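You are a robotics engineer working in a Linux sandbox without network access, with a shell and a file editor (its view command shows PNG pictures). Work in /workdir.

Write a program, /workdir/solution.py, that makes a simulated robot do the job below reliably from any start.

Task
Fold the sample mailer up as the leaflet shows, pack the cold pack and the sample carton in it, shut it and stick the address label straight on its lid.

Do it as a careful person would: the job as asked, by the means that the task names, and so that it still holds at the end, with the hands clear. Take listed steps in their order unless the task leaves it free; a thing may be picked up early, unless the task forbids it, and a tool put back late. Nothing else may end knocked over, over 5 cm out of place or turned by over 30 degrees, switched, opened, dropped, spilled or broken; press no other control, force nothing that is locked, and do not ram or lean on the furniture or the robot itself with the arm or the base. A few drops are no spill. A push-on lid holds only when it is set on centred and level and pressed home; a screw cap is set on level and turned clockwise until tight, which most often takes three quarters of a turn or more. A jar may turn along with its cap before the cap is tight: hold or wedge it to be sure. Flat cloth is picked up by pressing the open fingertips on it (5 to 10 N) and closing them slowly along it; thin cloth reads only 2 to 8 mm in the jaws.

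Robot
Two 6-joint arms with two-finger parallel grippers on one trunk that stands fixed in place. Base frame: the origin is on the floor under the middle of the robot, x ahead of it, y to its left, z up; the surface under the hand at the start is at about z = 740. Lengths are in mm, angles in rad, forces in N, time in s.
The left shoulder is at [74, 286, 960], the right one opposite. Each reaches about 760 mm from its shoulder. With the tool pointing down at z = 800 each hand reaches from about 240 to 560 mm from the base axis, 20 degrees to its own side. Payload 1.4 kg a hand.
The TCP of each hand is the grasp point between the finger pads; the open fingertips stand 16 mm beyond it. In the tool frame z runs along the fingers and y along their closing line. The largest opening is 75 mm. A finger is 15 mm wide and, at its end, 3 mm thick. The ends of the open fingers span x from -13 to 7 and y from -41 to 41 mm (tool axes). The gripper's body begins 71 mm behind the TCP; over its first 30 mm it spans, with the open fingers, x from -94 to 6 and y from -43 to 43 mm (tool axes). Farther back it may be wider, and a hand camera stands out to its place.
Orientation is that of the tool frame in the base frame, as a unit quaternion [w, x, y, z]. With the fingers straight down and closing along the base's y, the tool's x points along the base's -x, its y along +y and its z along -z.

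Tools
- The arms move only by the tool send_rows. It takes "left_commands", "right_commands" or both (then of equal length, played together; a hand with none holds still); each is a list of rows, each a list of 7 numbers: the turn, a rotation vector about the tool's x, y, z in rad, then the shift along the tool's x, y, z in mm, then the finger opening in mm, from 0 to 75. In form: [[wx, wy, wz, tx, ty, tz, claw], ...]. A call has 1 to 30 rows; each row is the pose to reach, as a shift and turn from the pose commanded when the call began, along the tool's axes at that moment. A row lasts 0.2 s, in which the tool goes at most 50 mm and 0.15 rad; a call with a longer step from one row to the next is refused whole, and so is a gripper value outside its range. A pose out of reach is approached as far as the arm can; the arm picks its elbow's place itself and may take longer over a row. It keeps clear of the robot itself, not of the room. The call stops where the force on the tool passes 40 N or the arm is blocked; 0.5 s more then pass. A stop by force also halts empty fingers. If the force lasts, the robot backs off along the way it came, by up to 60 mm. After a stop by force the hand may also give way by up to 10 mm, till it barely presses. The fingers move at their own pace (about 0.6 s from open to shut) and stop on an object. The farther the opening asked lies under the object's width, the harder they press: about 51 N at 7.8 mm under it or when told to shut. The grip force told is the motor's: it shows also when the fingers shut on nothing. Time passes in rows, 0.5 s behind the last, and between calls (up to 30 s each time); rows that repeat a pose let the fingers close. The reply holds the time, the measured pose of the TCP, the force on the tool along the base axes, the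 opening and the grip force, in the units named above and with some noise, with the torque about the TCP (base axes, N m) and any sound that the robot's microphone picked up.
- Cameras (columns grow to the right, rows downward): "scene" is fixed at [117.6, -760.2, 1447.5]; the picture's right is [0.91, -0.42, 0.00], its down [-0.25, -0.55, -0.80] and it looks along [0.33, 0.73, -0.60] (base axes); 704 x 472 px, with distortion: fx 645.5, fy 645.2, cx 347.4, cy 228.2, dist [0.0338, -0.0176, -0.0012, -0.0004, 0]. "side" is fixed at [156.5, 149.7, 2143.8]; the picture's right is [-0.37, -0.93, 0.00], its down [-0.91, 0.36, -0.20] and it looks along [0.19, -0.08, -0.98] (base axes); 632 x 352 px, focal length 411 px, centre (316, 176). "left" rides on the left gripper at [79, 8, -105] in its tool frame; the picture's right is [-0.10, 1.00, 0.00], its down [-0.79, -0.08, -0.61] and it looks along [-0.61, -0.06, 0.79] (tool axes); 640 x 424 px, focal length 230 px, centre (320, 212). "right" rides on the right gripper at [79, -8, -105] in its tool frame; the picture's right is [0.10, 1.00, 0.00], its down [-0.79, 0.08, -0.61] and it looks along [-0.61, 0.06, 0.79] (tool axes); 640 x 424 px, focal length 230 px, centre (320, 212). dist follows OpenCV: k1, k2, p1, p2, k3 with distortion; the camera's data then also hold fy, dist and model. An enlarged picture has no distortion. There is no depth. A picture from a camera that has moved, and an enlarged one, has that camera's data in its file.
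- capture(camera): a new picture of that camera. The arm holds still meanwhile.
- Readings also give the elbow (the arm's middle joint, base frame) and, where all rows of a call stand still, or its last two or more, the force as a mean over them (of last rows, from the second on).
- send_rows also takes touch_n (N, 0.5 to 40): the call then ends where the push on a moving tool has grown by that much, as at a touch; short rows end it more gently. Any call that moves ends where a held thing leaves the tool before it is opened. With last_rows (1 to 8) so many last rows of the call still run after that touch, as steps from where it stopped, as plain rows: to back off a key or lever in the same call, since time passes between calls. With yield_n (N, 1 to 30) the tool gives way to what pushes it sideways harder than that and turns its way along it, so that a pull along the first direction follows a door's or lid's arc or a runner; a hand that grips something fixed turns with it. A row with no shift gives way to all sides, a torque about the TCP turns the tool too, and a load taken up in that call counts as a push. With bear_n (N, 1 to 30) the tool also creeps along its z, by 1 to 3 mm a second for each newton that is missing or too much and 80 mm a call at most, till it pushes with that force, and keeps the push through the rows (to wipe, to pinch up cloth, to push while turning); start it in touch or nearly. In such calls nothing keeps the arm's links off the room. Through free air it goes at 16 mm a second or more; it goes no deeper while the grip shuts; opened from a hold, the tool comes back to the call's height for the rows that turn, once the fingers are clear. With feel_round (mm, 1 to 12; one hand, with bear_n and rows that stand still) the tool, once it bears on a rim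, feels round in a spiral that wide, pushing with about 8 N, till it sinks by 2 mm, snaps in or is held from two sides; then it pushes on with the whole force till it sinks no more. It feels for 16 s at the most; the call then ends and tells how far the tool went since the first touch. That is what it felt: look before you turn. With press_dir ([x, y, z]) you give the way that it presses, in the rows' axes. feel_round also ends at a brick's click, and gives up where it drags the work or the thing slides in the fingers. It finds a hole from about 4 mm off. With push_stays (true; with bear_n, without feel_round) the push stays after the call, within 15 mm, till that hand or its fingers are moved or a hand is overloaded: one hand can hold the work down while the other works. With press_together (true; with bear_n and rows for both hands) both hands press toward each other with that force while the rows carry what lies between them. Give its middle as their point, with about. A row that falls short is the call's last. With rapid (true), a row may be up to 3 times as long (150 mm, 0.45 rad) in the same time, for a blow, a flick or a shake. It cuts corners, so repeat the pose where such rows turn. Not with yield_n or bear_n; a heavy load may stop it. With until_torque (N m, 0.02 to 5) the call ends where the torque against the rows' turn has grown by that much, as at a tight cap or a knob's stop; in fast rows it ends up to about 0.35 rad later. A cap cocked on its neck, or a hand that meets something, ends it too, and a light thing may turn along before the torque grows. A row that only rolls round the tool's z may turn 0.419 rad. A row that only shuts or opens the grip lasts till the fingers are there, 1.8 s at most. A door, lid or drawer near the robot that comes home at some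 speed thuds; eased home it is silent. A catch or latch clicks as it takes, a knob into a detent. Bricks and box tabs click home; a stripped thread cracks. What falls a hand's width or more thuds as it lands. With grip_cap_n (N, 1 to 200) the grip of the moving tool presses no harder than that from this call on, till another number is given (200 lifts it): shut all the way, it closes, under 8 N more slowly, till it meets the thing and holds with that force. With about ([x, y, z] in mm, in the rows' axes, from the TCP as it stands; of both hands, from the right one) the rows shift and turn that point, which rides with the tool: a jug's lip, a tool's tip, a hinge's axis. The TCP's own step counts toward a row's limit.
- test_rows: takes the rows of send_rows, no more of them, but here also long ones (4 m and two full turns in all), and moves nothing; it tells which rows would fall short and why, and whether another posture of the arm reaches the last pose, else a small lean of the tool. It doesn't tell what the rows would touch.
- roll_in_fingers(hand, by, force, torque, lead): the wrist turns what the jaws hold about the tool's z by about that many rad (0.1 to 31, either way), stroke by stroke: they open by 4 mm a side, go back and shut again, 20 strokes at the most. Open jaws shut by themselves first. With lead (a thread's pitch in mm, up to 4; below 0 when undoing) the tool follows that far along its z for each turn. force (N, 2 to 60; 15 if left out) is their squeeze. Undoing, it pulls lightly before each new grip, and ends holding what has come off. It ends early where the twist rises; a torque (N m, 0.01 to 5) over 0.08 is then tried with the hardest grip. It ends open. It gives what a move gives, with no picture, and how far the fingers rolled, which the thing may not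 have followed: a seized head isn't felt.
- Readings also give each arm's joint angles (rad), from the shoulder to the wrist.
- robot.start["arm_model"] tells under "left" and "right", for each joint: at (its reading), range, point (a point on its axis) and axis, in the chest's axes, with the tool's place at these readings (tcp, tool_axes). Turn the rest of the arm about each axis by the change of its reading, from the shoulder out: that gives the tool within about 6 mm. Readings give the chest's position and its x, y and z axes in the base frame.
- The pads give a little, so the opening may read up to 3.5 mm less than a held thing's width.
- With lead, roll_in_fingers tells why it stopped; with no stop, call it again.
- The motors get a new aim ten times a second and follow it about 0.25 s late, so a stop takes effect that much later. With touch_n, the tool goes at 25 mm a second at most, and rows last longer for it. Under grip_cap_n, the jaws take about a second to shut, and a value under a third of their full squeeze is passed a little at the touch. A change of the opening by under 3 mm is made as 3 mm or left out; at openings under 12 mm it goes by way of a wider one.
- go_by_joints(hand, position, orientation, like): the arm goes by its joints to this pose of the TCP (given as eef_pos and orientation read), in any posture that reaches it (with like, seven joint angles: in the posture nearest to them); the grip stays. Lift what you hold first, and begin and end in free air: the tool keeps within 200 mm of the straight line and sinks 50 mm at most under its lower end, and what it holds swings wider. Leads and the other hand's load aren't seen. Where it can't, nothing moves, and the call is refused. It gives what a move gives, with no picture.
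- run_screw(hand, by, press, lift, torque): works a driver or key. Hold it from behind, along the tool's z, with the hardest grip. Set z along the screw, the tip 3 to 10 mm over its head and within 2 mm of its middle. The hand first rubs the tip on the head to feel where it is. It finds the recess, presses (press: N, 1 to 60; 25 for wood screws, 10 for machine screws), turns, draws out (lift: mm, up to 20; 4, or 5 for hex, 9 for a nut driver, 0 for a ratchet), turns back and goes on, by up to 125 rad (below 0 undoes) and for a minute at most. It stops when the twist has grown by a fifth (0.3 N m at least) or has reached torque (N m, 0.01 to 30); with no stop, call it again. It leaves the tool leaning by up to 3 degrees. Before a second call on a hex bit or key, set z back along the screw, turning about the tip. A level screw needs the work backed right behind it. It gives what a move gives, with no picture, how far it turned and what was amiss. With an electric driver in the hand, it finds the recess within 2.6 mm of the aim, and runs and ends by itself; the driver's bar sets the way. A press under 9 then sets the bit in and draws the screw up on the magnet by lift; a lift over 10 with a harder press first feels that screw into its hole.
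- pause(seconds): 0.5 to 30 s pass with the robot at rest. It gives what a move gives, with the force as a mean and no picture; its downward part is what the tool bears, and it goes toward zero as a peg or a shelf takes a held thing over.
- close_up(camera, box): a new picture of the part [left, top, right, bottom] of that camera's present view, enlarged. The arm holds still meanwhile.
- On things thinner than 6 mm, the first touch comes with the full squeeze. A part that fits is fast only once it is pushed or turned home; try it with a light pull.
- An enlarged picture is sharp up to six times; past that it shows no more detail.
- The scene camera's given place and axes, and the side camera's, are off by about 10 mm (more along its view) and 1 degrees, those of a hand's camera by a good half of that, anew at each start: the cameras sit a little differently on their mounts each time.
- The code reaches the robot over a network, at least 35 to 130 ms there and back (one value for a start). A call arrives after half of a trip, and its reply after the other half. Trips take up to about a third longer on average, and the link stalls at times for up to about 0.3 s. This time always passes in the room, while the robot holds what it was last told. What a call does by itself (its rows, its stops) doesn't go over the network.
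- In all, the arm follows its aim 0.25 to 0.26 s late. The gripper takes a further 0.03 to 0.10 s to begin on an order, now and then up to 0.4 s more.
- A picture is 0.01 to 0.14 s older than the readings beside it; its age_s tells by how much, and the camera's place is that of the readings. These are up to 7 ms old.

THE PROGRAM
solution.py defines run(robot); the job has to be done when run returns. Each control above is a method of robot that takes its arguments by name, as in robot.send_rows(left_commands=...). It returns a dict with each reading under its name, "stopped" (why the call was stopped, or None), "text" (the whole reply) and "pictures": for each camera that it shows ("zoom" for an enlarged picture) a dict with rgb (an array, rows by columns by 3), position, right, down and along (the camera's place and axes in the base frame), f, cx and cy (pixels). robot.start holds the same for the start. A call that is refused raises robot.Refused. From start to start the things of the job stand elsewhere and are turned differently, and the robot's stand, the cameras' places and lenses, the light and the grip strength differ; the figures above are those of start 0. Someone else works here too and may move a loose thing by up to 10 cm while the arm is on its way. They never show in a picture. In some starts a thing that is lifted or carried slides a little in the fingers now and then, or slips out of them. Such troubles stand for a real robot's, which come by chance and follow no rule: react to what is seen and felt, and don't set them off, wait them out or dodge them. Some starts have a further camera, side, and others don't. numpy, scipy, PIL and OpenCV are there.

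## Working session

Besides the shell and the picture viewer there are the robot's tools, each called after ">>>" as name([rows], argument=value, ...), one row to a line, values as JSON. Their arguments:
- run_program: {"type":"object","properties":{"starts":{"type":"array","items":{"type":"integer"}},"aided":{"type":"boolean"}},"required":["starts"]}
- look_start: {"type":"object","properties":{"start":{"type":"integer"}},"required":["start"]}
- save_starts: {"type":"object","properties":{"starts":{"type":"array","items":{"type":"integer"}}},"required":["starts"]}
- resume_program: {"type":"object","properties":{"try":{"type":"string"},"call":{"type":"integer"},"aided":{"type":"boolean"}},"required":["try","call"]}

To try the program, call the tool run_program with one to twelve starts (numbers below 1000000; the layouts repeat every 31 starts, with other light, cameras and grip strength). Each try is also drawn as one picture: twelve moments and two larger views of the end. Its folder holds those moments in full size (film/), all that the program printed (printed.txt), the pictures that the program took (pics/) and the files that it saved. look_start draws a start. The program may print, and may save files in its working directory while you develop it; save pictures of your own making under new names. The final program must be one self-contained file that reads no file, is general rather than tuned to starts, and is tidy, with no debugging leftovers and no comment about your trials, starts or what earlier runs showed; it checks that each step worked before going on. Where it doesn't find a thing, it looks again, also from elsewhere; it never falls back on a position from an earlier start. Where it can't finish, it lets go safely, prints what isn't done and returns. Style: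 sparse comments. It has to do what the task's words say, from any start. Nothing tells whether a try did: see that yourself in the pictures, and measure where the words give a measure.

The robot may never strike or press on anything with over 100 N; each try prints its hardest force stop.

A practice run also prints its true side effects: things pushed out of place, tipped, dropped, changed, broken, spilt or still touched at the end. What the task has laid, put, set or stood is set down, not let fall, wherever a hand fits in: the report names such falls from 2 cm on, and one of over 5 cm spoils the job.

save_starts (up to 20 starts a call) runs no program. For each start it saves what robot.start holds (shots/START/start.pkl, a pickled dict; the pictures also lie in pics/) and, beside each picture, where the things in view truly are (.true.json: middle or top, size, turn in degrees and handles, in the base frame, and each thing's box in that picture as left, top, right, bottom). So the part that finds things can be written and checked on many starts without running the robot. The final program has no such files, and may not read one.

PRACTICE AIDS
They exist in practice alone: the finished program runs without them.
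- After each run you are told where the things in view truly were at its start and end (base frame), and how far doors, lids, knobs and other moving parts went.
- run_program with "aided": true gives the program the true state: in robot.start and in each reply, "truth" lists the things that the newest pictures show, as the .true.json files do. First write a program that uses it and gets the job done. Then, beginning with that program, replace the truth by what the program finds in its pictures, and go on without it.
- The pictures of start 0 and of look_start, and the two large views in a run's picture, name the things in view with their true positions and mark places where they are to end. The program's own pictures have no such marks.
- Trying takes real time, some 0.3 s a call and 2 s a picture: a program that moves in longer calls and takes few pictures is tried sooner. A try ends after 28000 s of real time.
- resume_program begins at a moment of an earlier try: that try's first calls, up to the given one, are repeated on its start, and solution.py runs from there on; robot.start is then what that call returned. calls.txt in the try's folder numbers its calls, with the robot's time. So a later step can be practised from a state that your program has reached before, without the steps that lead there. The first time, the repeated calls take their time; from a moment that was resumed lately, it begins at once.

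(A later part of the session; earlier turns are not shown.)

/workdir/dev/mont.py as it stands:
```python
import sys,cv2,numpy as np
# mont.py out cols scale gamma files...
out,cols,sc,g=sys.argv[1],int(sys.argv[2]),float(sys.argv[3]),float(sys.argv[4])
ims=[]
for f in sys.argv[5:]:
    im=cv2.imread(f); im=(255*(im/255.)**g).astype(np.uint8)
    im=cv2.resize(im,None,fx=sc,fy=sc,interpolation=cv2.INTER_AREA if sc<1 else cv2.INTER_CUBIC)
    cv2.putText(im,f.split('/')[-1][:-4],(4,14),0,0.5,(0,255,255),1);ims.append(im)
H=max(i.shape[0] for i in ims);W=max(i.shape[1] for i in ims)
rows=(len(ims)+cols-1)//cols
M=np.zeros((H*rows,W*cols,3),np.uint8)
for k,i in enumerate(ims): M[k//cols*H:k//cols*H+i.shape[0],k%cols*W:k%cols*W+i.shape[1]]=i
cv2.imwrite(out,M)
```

View /workdir/tmp/m1.png

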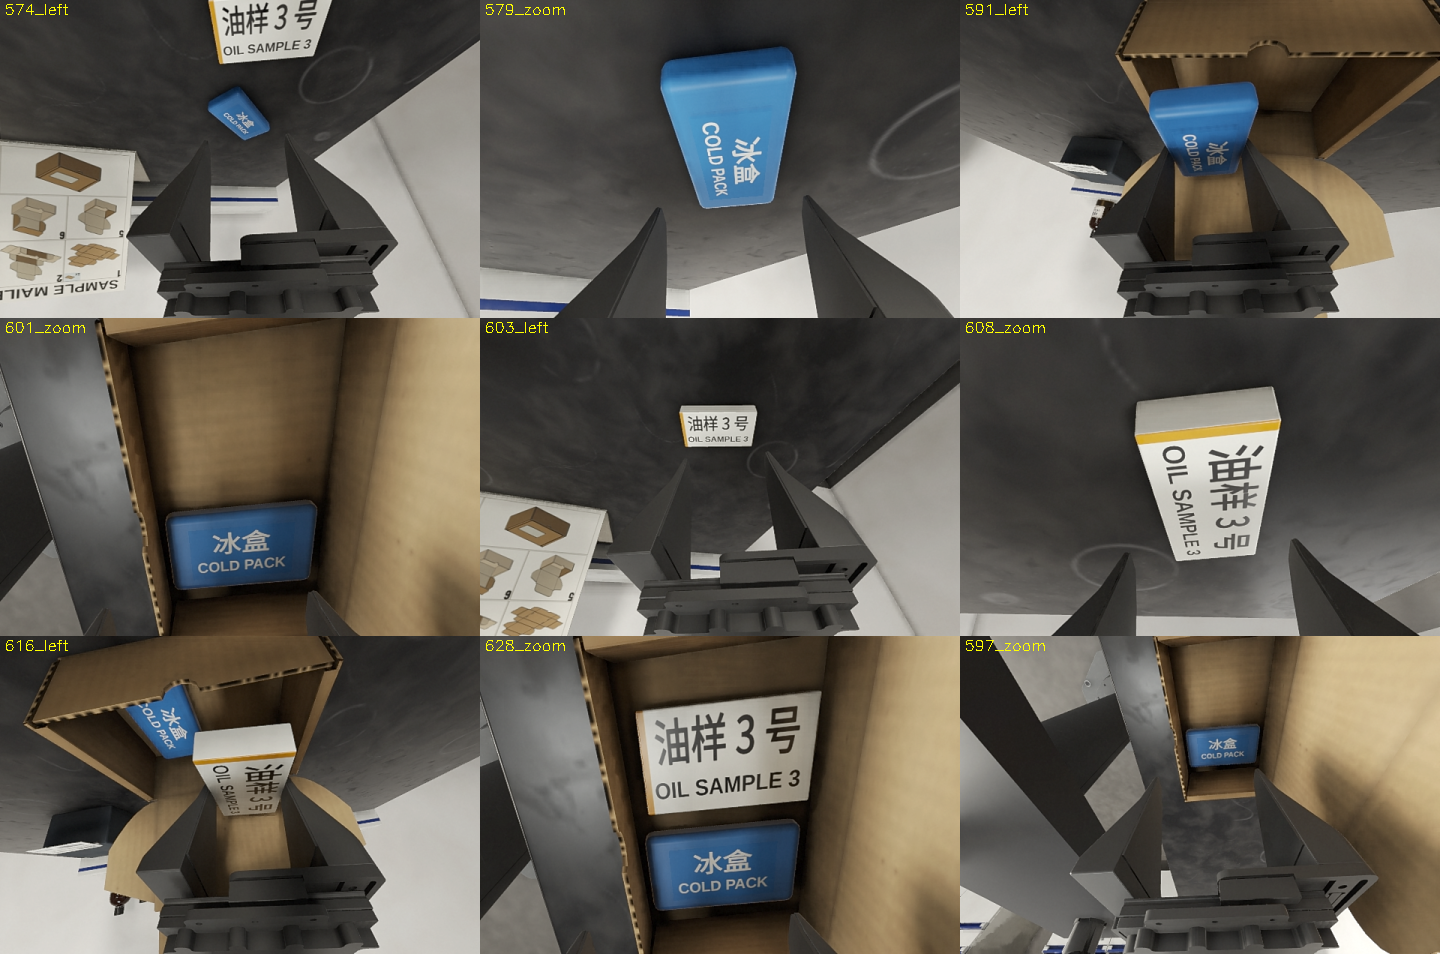

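```bash
cd /workdir && ls runs/109_start98 runs/109_start98/film; cat dev/harness.py | head -150
```

```text
runs/109_start98:
calls.txt
film
film.png
pics
printed.txt
solution.py

runs/109_start98/film:
00_0s.png
01_42s.png
02_91s.png
03_144s.png
04_202s.png
05_318s.png
06_445s.png
07_713s.png
08_837s.png
09_980s.png
10_1213s.png
11_1375s.png

# ---- development harness
from scipy.optimize import least_squares
import pickle,base64,zlib,time,sys,io,traceback
np.set_printoptions(precision=1,suppress=True,linewidth=200)
T0=time.time();_print=print;LOGF=open('log.txt','w');NOTES=[]
def print(*a): _print(*a,file=LOGF,flush=True)
def flag(*a): print('!!',*a);NOTES.append('[%d] '%ROBOT.n+' '.join(map(str,a)))
class Counted:
    def __init__(s,robot,n=0): s._r=robot;s.n=n;s.start=robot.start;s.Refused=robot.Refused;s.truth={};s.last={};s.pics=0
    def shot(s,tag):
        s.n+=1;r=s._r.capture(camera='scene');cv2.imwrite(f'{tag}{s.n:03d}.jpg',r['pictures']['scene']['rgb'][:,:,::-1],[1,92])
    def __getattr__(s,k):
        def f(**a):
            s.n+=1;r=getattr(s._r,k)(**a)
            if k in('capture','close_up'):
                s.pics+=1;s.last={t['name'].replace('sample mailer ',''):t for t in r.get('truth') or []};s.truth.update(s.last);RECENT.update(s.last)
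            elif k!='pause': RECENT.clear()
            if r.get('stopped'):
                flag('stop in',stack(),str(r['stopped'])[:110]);s.shot('stop')
            x=[l for l in r['text'].split('\n') if not l.startswith(('left_','right_','chest','t:','left joints','right joints','stopped','stops so far','heard: nothing')) and 'f, cx and cy' not in l and l]
            if x and k in('send_rows','pause','go_by_joints'):
                print('  [%d]'%s.n,stack(1),str(x)[:260],r.get('heard',''))
                if 'reach' in str(x) or 'leant' in str(x): NOTES.append('[%d] %s %s'%(s.n,stack(1),str(x).replace('out of reach, approached as far as the arm can','')[:130]))
            return r
        return f
RECENT={}
def stack(n=2):
    f=sys._getframe();L=[]
    while f:
        if f.f_code.co_name not in('stack','f','follow','do','hold','approach','let_go','carry','travel','lift_off','sweep','repeated','<genexpr>','send','logged','look','fit_mailer','g','sighting','sight_near'): L.append(f.f_code.co_name)
        f=f.f_back
    return '<'.join(L[:n])
class Pk(pickle.Pickler):
    def persistent_id(s,o):
        if isinstance(o,Counted): return 'robot'
        if isinstance(o,type) and o.__name__ in globals() and globals()[o.__name__] is o: return 'cls:'+o.__name__
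def checkpoint(name,b):
    with open(f'ck_{name}.pkl','wb') as f: Pk(f).dump((ROBOT.n,name,b))
    print('CK',name,'call',ROBOT.n,'pics',ROBOT.pics,'%.0fs'%(time.time()-T0))
LONG={'front wall':'front','back wall':'back','lid':'lid','tuck flap':'tuck'}
for _h in HANDS: LONG.update({_h+' front ear':_h+' front ear',_h+' back ear':_h+' back ear',_h+' outer wall':_h+' outer',_h+' wall top':_h+' top',_h+' inner wall':_h+' inner',_h+' lid wing':_h+' wing'})
def short(c): return {'front':'FW','back':'BW','lid':'LID','tuck':'TK'}.get(c) or ''.join(w[0].upper() for w in c.split())
def true_state(t):
    A={LONG[k]:v['now'] for k,v in t.items() if k in LONG};m=t.get('sample mailer')
    if m is None: return None,A
    P=[vec(0,0,0)];Q=[vec(*m['centre'])]
    for k,v in t.items():
        p=LONG.get(k,'')
        if p.endswith('outer'): P.append(vec(PANELS[p][1][0],0,0));Q.append(v['pivot'])
        if p in('front','back'): P.append(vec(0,PANELS[p][1][1],0));Q.append(v['pivot'])
        if p.endswith('inner') and p.replace('inner','outer') in A and p.replace('inner','top') in A: P.append(spot(p,A,PANELS[p][1][0],0));Q.append(v['pivot'])
    P,Q=np.array(P,float),np.array(Q,float)
    x=least_squares(lambda x:np.r_[(tf(flat(*x),P)-Q)[:,:2].ravel(),wrap(x[2]-m['yaw'])],[*m['centre'][:2],m['yaw']]).x
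    return flat(*x),A
def fmt(T): return '(%.0f %.0f %.1f)'%(*T[:2,3],yaw_of(T))
def fmt1(T): return '(%.1f %.1f %.1f)'%(*T[:2,3],yaw_of(T))
def angs(A): return ' '.join(f'{short(c)}{A[c]:.0f}' for c in CREASES if c in A and abs(A[c])>1.5)
def wh(b,h,tag=''): print(' ',tag,h,'goal',b.goal(h)[:3,3],'is',b.tip(h)[:3,3],'F',b.axes(h).T@b.rig.reply[h+'_wrist_force'],'gap',b.rig.arms[h].gap)
def snap(b,tag='',cam='scene',room=60):
    v=b.rig.zoom(cam,np.vstack([mailer_points(b.M,b.angles)+d for d in room*np.vstack([np.eye(3),-np.eye(3)[:2]])]))
    if v: cv2.imwrite(f's{ROBOT.n:03d}_{tag}.jpg',v.rgb[:,:,::-1],[1,92])
    M,A=true_state(RECENT);print('  snap',tag,ROBOT.n,fmt1(inv(b.M)@b.off@M) if M is not None else '',angs(A))
def logged(step,args):
    b=args[0]
    if isinstance(b,Rehearsal): return step(*args)
    name=step.__name__+''.join('_'+a.split()[0] for a in args[1:] if isinstance(a,str))
    if 'hold' not in name: print('>',name,ROBOT.n)
    try: ok=step(*args)
    except Miss as e: flag('miss',name,e);raise
    if not ok: flag('failed',name,'gaps',b.gap('left'),b.gap('right'),angs(b.angles))
    return ok
_fit=fit_mailer
def fit_mailer(views,M0,A0,loose,far=False):
    t=time.time();M,A,share=_fit(views,M0,A0,loose,far);TM,TA=true_state(RECENT);b=BENCH
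    if TM is not None: TM=b.off@TM
    if 'keep' in FLAGS:
        V=[dict(v.__dict__,rgb=cv2.imencode('.png',v.rgb)[1]) for v in views];pickle.dump((V,M0,A0,loose,far,TM,TA,stack(),M,A,share),open(f'look{ROBOT.n:03d}.pkl','wb'))
    bad={c:A[c]-TA[c] for c in TA if abs(A[c]-TA[c])>(5 if c in loose or c in('front','back','lid') else 12)};D=inv(TM)@M if TM is not None else np.eye(4)
    print('  look',ROBOT.n,stack(1),''.join(v.name[:2]+' ' for v in views)+'share %.2f'%share,'moved',fmt1(inv(M0)@M),'err',fmt1(D) if TM is not None else '?','|',angs(TA or A),'| off',' '.join(f'{short(c)}{d:+.0f}' for c,d in bad.items()),'%.1fs'%(time.time()-t))
    if bad or np.linalg.norm(D[:2,3])>3.5 or abs(yaw_of(D))>2 or share<=.52:
        if 'quiet' not in FLAGS: flag('look',stack(1),'%.2f'%share,fmt1(D),' '.join(f'{short(c)}{d:+.0f}' for c,d in bad.items()))
    if 'truth' in FLAGS: return M if TM is None else TM,{**A0,**TA},1
    return M,A,share
_calibrate=calibrate
def calibrate(b,count):
    ok=_calibrate(b,count);M=true_state(RECENT)[0]
    if ok and M is not None: b.off=b.M@inv(M)
    print('calibrated',ok,fmt(b.M),'vs true',fmt1(inv(M)@b.M) if M is not None else '');return ok
_sighting=sighting
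def sighting(view,name,near=None):
    T=_sighting(view,name,near);t=ROBOT.last.get(name)
    if view.name in HANDS and stack(1)!='<listcomp>':
        o='  sight %d %s %s '%(ROBOT.n,stack(1),name)+(fmt(T) if T is not None else 'none')
        if t:
            X=BENCH.off@flat(*t['centre'][:2],t['yaw']);o+=' true %s z%.0f tilt %s'%(fmt(X),t['centre'][2],t.get('tilt'))
        print(o)
    return T
def traced(name,after=None):
    f=globals()[name]
    def g(b,*a):
        if isinstance(b,Rehearsal): return f(b,*a)
        print('>',name,ROBOT.n,*[x for x in a if isinstance(x,(str,int))]);r=f(b,*a)
        if after: print('  ',after(b,*a))
        return r
    globals()[name]=g
traced('push_blank',lambda b:'%s true %s'%(fmt(b.M),ROBOT.last.get('sample mailer',{}).get('centre')))
traced('slide',lambda b,n,m:'%s by %s now %s'%(n,m[:2,3],fmt(b.things[n])))
for _n in('fold_flap','release_flap','peel_label','turn_mailer','seat_tabs','put_down'): traced(_n,lambda b,*a:'gaps %s %s'%(b.gap('left'),b.gap('right')))
def run(robot):
    global ROBOT,BENCH
    ROBOT=Counted(robot);k0=0
    if STATE:
        class U(pickle.Unpickler):
            def persistent_load(s,p): return ROBOT if p=='robot' else globals()[p[4:]]
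        ROBOT.n,k0,b=U(io.BytesIO(zlib.decompress(base64.b64decode(STATE)))).load()
    else: b=Bench(ROBOT);b.off=np.eye(4)
    BENCH=b;end='done';b.__dict__.setdefault('fetching',False)
    if STATE and 'under' not in b.room.__dict__: note(b,LABEL,b.things[LABEL])
    for a in b.rig.arms.values(): a.__dict__.setdefault('trim',np.zeros(6))
    try:
        if 'experiment' in globals(): return experiment(b)
        for k,(name,step) in enumerate(STEPS):
            if k0<=k<int(FLAGS.get('stop',99)):
                print('=====',k,name);step(b)
                for v in b.rig.lenses.values(): v.rgb=None
                if k==0: print('leaflet',fmt(b.room.blocks['leaflet'].place@shift(-150,0,0)),'edge',fmt(b.room.edge))
                if k==1: print('sites',*map(fmt,b.sites))
                checkpoint(k+1,b)
        if 'stop' not in FLAGS: withdraw(b)
    except Exception as e:
        end='ENDED in %d %s: %r'%(k if 'k' in locals() else -1,name if 'k' in locals() else '',e);print(traceback.format_exc())
        if not isinstance(e,Trouble): end+=traceback.format_exc()[-500:]
        else:
            snap(b,'end')
            try: withdraw(b)
            except Exception as e2: end+=' withdraw: %r'%e2
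    finally:
        print(end);_print('\n'.join(NOTES[-12:]));_print(end,'calls',ROBOT.n,'pics',ROBOT.pics,'%.0fs'%(time.time()-T0))
_do=Bench.do
def do(b,hand,legs,*a,**k):
    r=_do(b,hand,legs,*a,**k)
    if not isinstance(b,Rehearsal) and any(x and x in FLAGS.get('trace','').split(',') for x in stack(3).split('<')):
        n=ROBOT.n;v=b.rig.zoom(FLAGS.get('cam','scene'),np.vstack([mailer_points(b.M,b.angles)+d for d in 20*np.vstack([np.eye(3),-np.eye(3)[:2]])]))
        if v: cv2.imwrite(f't{n:03d}.jpg',v.rgb[:,:,::-1],[1,92])
        M,A=true_state(RECENT);arm=b.rig.arms[hand]
        print('   %d %s'%(n,hand[0]),b.goal(hand)[:3,3].round().astype(int),'lag',(b.goal(hand)-b.tip(hand))[:3,3].round().astype(int),'F',b.axes(hand).T@arm.force,'g%.0f'%arm.gap,fmt(inv(b.M)@b.off@M) if M is not None else '',angs(A))
    return r
Bench.do=do
_follow=Rig.follow
```

```bash
cd /workdir && cat src/b_arm.py src/e_box.py
```

```text
# ---------------------------------------------------------------- motion

FLEX = np.radians([0, 0.05, 0.1, 0.38, 0.6, 0])
LASH = np.radians([0.175, 0.11, 0.03, 0.095, 0.125, 0.12])


class Arm:
    """One arm: its calibration, and commands that lead the joints by their friction."""

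    def __init__(self, hand):
        self.hand = hand
        self.offsets = np.zeros(6)
        self.base = np.eye(4)
        self.mount = camera_mount(hand)
        self.friction, self.trim = np.ones(6), np.zeros(6)
        self.bias = vec(0, -4, 2, 0, 0, 0) / 1000
        self.sense = np.zeros(6)
        self.claw, self.astray = 75.0, False
        self.q = self.aim = self.command = self.goal = None
        self.force = np.zeros(3)
        self.gap = 75.0

    def band(self, q):
        return self.friction * vec(7, 3 + 2.2 * abs(gravity(self.hand, q)[1]), 13, 15, 14.5, 15.5) / 1000 + self.trim

    def error(self, q, sense):
        return self.offsets + FLEX * gravity(self.hand, q) - LASH * sense

    def true(self, q=None):
        q = self.q if q is None else q
        return self.base @ forward(self.hand, q + self.error(q, self.sense))

    def solids(self, q=None, gap=None):
        """Boxes round the fingers, the gripper, its camera and the links."""
        q, half = self.q if q is None else q, (gap or self.gap) / 2
        T, frames = self.true(q), [self.base @ F for F in links(self.hand, q + self.error(q, self.sense))[0]]
        fingers = [solid(T, (back, s * (half - 1), -far), (8, s * (half + thick), -near)) for s in (-1, 1)
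                   for back, thick, near, far in ((-18, 8, -1, 18), (-40, 14, 18, 42), (-80, 22, 42, 87))]
        return fingers + [
            solid(T, (-94, -52, -125), (6, 52, -80)), solid(T, (-80, -36, -230), (-8, 36, -125)),
            solid(T, (6, -22, -138), (96, 22, -108)), solid(frames[3], (230, -38, 220), (325, 38, 360)),
            solid(frames[2], (-20, -38, 240), (290, 38, 360)), solid(frames[1], (-25, -45, -40), (65, 45, 290))]

    def solve(self, T):
        q = posture(self.hand, inv(self.base) @ T)
        return q - self.error(q, 0)

    def lead(self, T, force):
        """The joint command that brings the tip to T and makes it push with the force."""
        q = self.solve(T)
        step = q + LASH * self.sense - self.aim
        self.sense = np.where(step * self.sense < -0.0015, -self.sense, np.where(self.sense == 0, np.sign(step), self.sense))
        q = q + LASH * self.sense
        self.aim = np.where((q - self.aim) * self.sense > 0, q, self.aim)
        self.goal, self.force = T, force
        push = jacobian(self.hand, q) @ force / STIFFNESS
        return np.clip(q + self.band(q) * self.sense + self.bias + push, LOW + 0.005, HIGH - 0.005)

    def learn(self, travel):
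        """Refines the friction of the joints that have just run freely."""
        lag = self.command - self.q
        wrong = lag - self.band(self.q) * self.sense - self.bias
        ran = (travel * self.sense > 0.02) & (abs(wrong) < 0.02)
        self.friction += np.where(ran, 0.15 * wrong * self.sense * self.friction / self.band(self.q), 0)
        self.bias += np.where(ran, 0.15 * wrong, 0)


class Rig:
    """Both arms and the cameras."""

    def __init__(self, robot):
        self.robot = robot
        self.arms = {hand: Arm(hand) for hand in HANDS}
        self.mounts = {name: np.eye(4) for name in robot.start["pictures"] if name not in HANDS}
        self.gains = {name: grey_gains(picture["rgb"]) for name, picture in robot.start["pictures"].items()}
        self.heard = ""
        self.take(robot.start)
        for hand, arm in self.arms.items():
            arm.aim = arm.command = arm.q
            arm.goal = arm.true()
        self.lenses = {name: View(picture, name, self) for name, picture in robot.start["pictures"].items()}

    def take(self, reply):
        self.reply = reply
        self.heard += "".join(row for row in reply["text"].splitlines() if row.startswith("heard"))
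        for hand, arm in self.arms.items():
            arm.q = np.delete(reply[hand + "_joint angles"], 2)
            arm.gap = reply[hand + "_finger_gap"]

    def tip(self, hand):
        return self.arms[hand].true()

    def shortfall(self, hand):
        """The force that would still be needed to bring the tip to its goal."""
        arm = self.arms[hand]
        J = jacobian(hand, arm.q)
        give = 1000 * J.T @ (J / STIFFNESS[:, None])
        return np.linalg.solve(give + 1.5 * np.eye(3), (arm.goal - arm.true())[:3, 3])

    def jump(self, hand, T):
        """Goes by the joints; this also tells the commanded pose anew."""
        arm = self.arms[hand]
        q = arm.solve(T)
        tcp = forward(hand, q) @ inv(TIP)
        self.take(self.robot.go_by_joints(
            hand=hand, position=tcp[:3, 3].tolist(), like=np.insert(q, 2, 0).tolist(),
            orientation=np.roll(Rotation.from_matrix(tcp[:3, :3]).as_quat(), 1).tolist()))
        arm.command, arm.aim, arm.goal, arm.force = q, arm.q, T, np.zeros(3)
        arm.sense, arm.astray = np.sign(q - arm.q), False

    def send(self, commands, **options):
        """Plays joint commands, each with an opening, as rows of both hands together."""
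        count = max(len(c) for c in commands.values())
        last = {hand: (self.arms[hand].command, self.arms[hand].claw) for hand in commands}
        steps = []
        for i in range(count):
            now = {hand: c[min(i, len(c) - 1)] for hand, c in commands.items()}
            spans = [apart(forward(h, last[h][0]) @ inv(TIP), forward(h, now[h][0]) @ inv(TIP)) for h in now]
            n = int(max(max(d / 46, a / 0.138) for d, a in spans)) + 1
            for k in range(1, n + 1):
                steps.append({h: (last[h][0] + (now[h][0] - last[h][0]) * k / n, now[h][1]) for h in now})
            last = now
        for i in range(0, len(steps), 30):
            chunk, rows = steps[i:i + 30], {}
            for hand in commands:
                origin = TIP @ inv(forward(hand, self.arms[hand].command))
                moves = [(origin @ forward(hand, s[hand][0]) @ inv(TIP), s[hand][1]) for s in chunk]
                rows[hand + "_commands"] = [[*rotvec(D[:3, :3]).tolist(), *D[:3, 3].tolist(), float(c)] for D, c in moves]
            self.take(self.robot.send_rows(**rows, **options))
            for hand in commands:
                self.arms[hand].command, self.arms[hand].claw = chunk[-1][hand]
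            if self.reply["stopped"]:
                return self.recover(steps[i:])
            short = [self.arms[hand] for hand in commands if f"{hand} hand out of reach" in self.reply["text"]]
            for arm in short:
                arm.command = arm.q + arm.band(arm.q) * arm.sense + arm.bias
                arm.aim, arm.goal, arm.astray = arm.q, arm.true(), True
            if short:
                return False
        return True

    def recover(self, steps):
        """After a stop both arms are told where they are. The steps go on if only a thing has left the fingers."""
        slip = re.search(r"row (\d+).*left the tool", self.reply["stopped"])
        rest = steps[min(int(slip[1]), len(steps) - 1):] if slip else [{}]
        commands = {hand: [step.get(hand, (arm.command, arm.claw)) for step in rest] for hand, arm in self.arms.items()}
        for hand, arm in self.arms.items():
            arm.command, arm.astray = arm.q, True
            if not slip and hand in steps[0]:
                arm.aim, arm.goal = arm.q, arm.true()
        return bool(slip) and self.send(commands)

    def follow(self, hand, legs, free=False, brace=None, **options):
        """Moves the hand through legs made by to(); the hand named as brace pushes back."""
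        arm, rows, pushes = self.arms[hand], [], []
        arm.aim, claw = arm.q if free else arm.aim, arm.claw
        for T, step, force, opening, hold in legs:
            T = arm.goal if T is None else T
            claw, begin = claw if opening is None else opening, arm.force
            poses = line(arm.goal, T, step, min(0.11, 0.02 + 0.006 * step)) if step else swing(hand, arm.goal, T)
            poses = poses if len(poses) > 1 or np.linalg.norm(force - begin) < 4 else poses * 2
            for i, P in enumerate(poses):
                rows.append((arm.lead(P, begin + (force - begin) * (i + 1) / len(poses)), claw))
                pushes.append(arm.force)
            rows += rows[-1:] * hold
            pushes += pushes[-1:] * hold
        commands = {hand: rows}
        if brace:
            holder = self.arms[brace]
            commands[brace] = [(holder.lead(holder.goal, vec(*(-0.55 * push[:2]), holder.force[2])), holder.claw)
                               for push in pushes]
        done = self.send(commands, **options)
        if done and free:
            arm.learn(rows[-1][0] - rows[max(0, len(rows) - 4)][0])
        return done

    def settle(self, hand, within=1.0):
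        """Takes out what is left of the error in free air, with each joint's friction as it shows right here."""
        arm = self.arms[hand]
        for _ in range(3):
            if np.linalg.norm(arm.true()[:3, 3] - arm.goal[:3, 3]) < within:
                break
            band = arm.band(arm.q) - arm.trim
            arm.trim = np.clip((arm.command - arm.q - arm.bias) * arm.sense - band, -0.45 * band, 0.6 * band)
            arm.aim = arm.q
            self.send({hand: [(arm.lead(arm.goal, arm.force), arm.claw)] * 2})

    def wait(self, seconds):
        self.take(self.robot.pause(seconds=seconds))

    def look(self, camera):
        return View(self.robot.capture(camera=camera)["pictures"][camera], camera, self)

    def zoom(self, camera, points):
        """An enlarged picture that takes in the points, or None where the camera does not face them."""
        lens = self.lenses[camera]
        place = self.tip(camera) @ self.arms[camera].mount if camera in HANDS else self.mounts[camera] @ lens.told
        X = tf(inv(place), points)
        uv, size = lens.pixels(X), vec(*lens.size)
        if np.mean((X[:, 2] > 20) & lens.inside(uv)) < 0.2:
            return None
        low, high = np.clip(uv.min(0), 0, size), np.clip(uv.max(0), 0, size)
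        half = size * np.clip(((high - low) / size).max(), 0.2, 1) / 2
        middle = np.clip((low + high) / 2, half, size - half)
        box = np.r_[middle - half, middle + half].round().astype(int).tolist()
        return View(self.robot.close_up(camera=camera, box=box)["pictures"]["zoom"], camera, self)


def to(T=None, step=30, force=(0, 0, 0), claw=None, hold=0):
    """A leg of a path: its end, mm a row (0: by the joints), the push at its end, the opening, rows of rest."""
    return T, step, vec(*force), claw, hold



# ---------------------------------------------------------------- the mailer

def mirrored(points, s):
    return np.array([(s * x, y) for x, y in points], float)


def whole(half):
    return np.array(half + [(-x, y) for x, y in half[::-1]], float)


EAR = [(85, 62), (136, 62), (140.4, 65.8), (140.4, 103.5), (115.1, 117.4), (85, 119.4)]
WING = [(76.7, 123.5), (86, 125.3), (94, 128.7), (104, 135.7), (114.2, 146.2), (123.8, 159.3), (131.8, 172.4),
        (131.8, 210.2), (76.7, 230)]
OUTER, TOP = rectangle(88.2, 151.4, -60.3, 60.3), rectangle(151.4, 158.1, -56, 56)
INNER = [(158.1, -56), (220.1, -52.8), (220.1, 52.8), (158.1, 56)]

# Each panel: its parent, a point of its crease, the way from the crease into it, its outline. All as they lie flat.
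PANELS = {
    "floor": (None, (0, 0), (1, 0), rectangle(-88.2, 88.2, -59, 59)),
    "front": ("floor", (0, -59), (0, -1), whole([(86.3, -59), (86.3, -121.3)] + HALF[4:0:-1])),
    "back": ("floor", (0, 59), (0, 1), rectangle(-86.3, 86.3, 59, 122.2)),
    "lid": ("back", (0, 122.2), (0, 1), rectangle(-78, 78, 122.2, 236.8)),
    "tuck": ("lid", (0, 236.8), (0, 1), whole([(73, 236.8)] + HALF[-5:])),
}
for hand_name, sign in (("left", -1), ("right", 1)):
    PANELS.update({
        hand_name + " front ear": ("front", (85 * sign, 0), (sign, 0), mirrored(EAR, sign) * (1, -1)),
        hand_name + " back ear": ("back", (85 * sign, 0), (sign, 0), mirrored(EAR, sign)),
        hand_name + " outer": ("floor", (88.2 * sign, 0), (sign, 0), mirrored(OUTER, sign)),
        hand_name + " top": (hand_name + " outer", (151.4 * sign, 0), (sign, 0), mirrored(TOP, sign)),
        hand_name + " inner": (hand_name + " top", (158.1 * sign, 0), (sign, 0), mirrored(INNER, sign)),
        hand_name + " wing": ("lid", (76.7 * sign, 0), (sign, 0), mirrored(WING, sign)),
    })


def frame(panel, angles):
    """Where a panel's flat coordinates go, in the mailer's frame, with the creases at these angles."""
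    parent, (x, y), (dx, dy), _ = PANELS[panel]
    if parent is None:
        return np.eye(4)
    R, P = rot(np.radians(angles.get(panel, 0)) * vec(dy, -dx, 0)), vec(x, y, CARD / 2)
    return frame(parent, angles) @ pose(R, P - R @ P)


def spot(panel, angles, x, y, z=CARD / 2):
    return tf(frame(panel, angles), (x, y, z))


def tool(point, heading=90.0, tilt=0.0, roll=0.0, lean=0.0):
    """A tip pose in the mailer's frame, for the left hand.

    The fingers tilt so that they point toward heading, and lean to its left. With no roll the jaws close across that
    heading and the camera is underneath; roll turns the hand counterclockwise as seen from above.
    """
    return pose(rz(heading) @ ry(-tilt) @ rx(lean) @ rz(roll) @ DOWN, point)


def for_hand(hand, T):
    """The left hand's pose, or its mirror image for the right hand."""
    return T if hand == "left" else np.diag([-1.0, 1, 1, 1]) @ T @ np.diag([1.0, -1, 1, 1])


@functools.cache
def hull(gap, depth=0):
    """Points on the hand, in the tip frame, from that far behind the tip on."""
    points = [(x, s * (gap / 2 + thick), -d) for d in range(depth, 88, 8) for s in (-1, 1) for thick in (0, 3 + 0.2 * d)
              for x in np.linspace(7, -7 - d, 2 + d // 18)]
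    points += [(x, y, z) for x in np.linspace(-94, 6, 5) for y in np.linspace(-52, 52, 5) for z in (-87, -117)]
    points += [(35 * np.cos(a) - 44, 35 * np.sin(a), z) for a in np.arange(8) * np.pi / 4 for z in range(-130, -231, -25)]
    points += [(x, 0, -125) for x in (20, 40)] + [(79 + x, y, z - 121) for x in (-16, 16) for y in (-20, 20) for z in (-16, 12)]
    return np.array(points, float)
```

```bash
cd /workdir && P=runs/109_start98/pics; ls runs/109_start99/pics | grep -n left | tr '\n' ' ' ; python dev/mont.py tmp/m1.png 2 1.2 0.6 $P/601_zoom.png $P/628_zoom.png $P/591_left.png $P/616_left.png
```

```text
1:000_left.json 2:000_left.png 13:007_left.json 14:007_left.png 15:011_left.json 16:011_left.png 17:013_left.json 18:013_left.png 19:016_left.json 20:016_left.png 21:018_left.json 22:018_left.png 23:021_left.json 24:021_left.png 45:049_left.json 46:049_left.png 51:062_left.json 52:062_left.png 53:064_left.json 54:064_left.png 55:071_left.json 56:071_left.png 57:078_left.json 58:078_left.png 59:084_left.json 60:084_left.png 61:087_left.json 62:087_left.png 67:122_left.json 68:122_left.png 69:124_left.json 70:124_left.png 75:129_left.json 76:129_left.png 77:131_left.json 78:131_left.png 303:481_left.json 304:481_left.png 313:498_left.json 314:498_left.png 323:512_left.json 324:512_left.png 333:523_left.json 334:523_left.png 
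```

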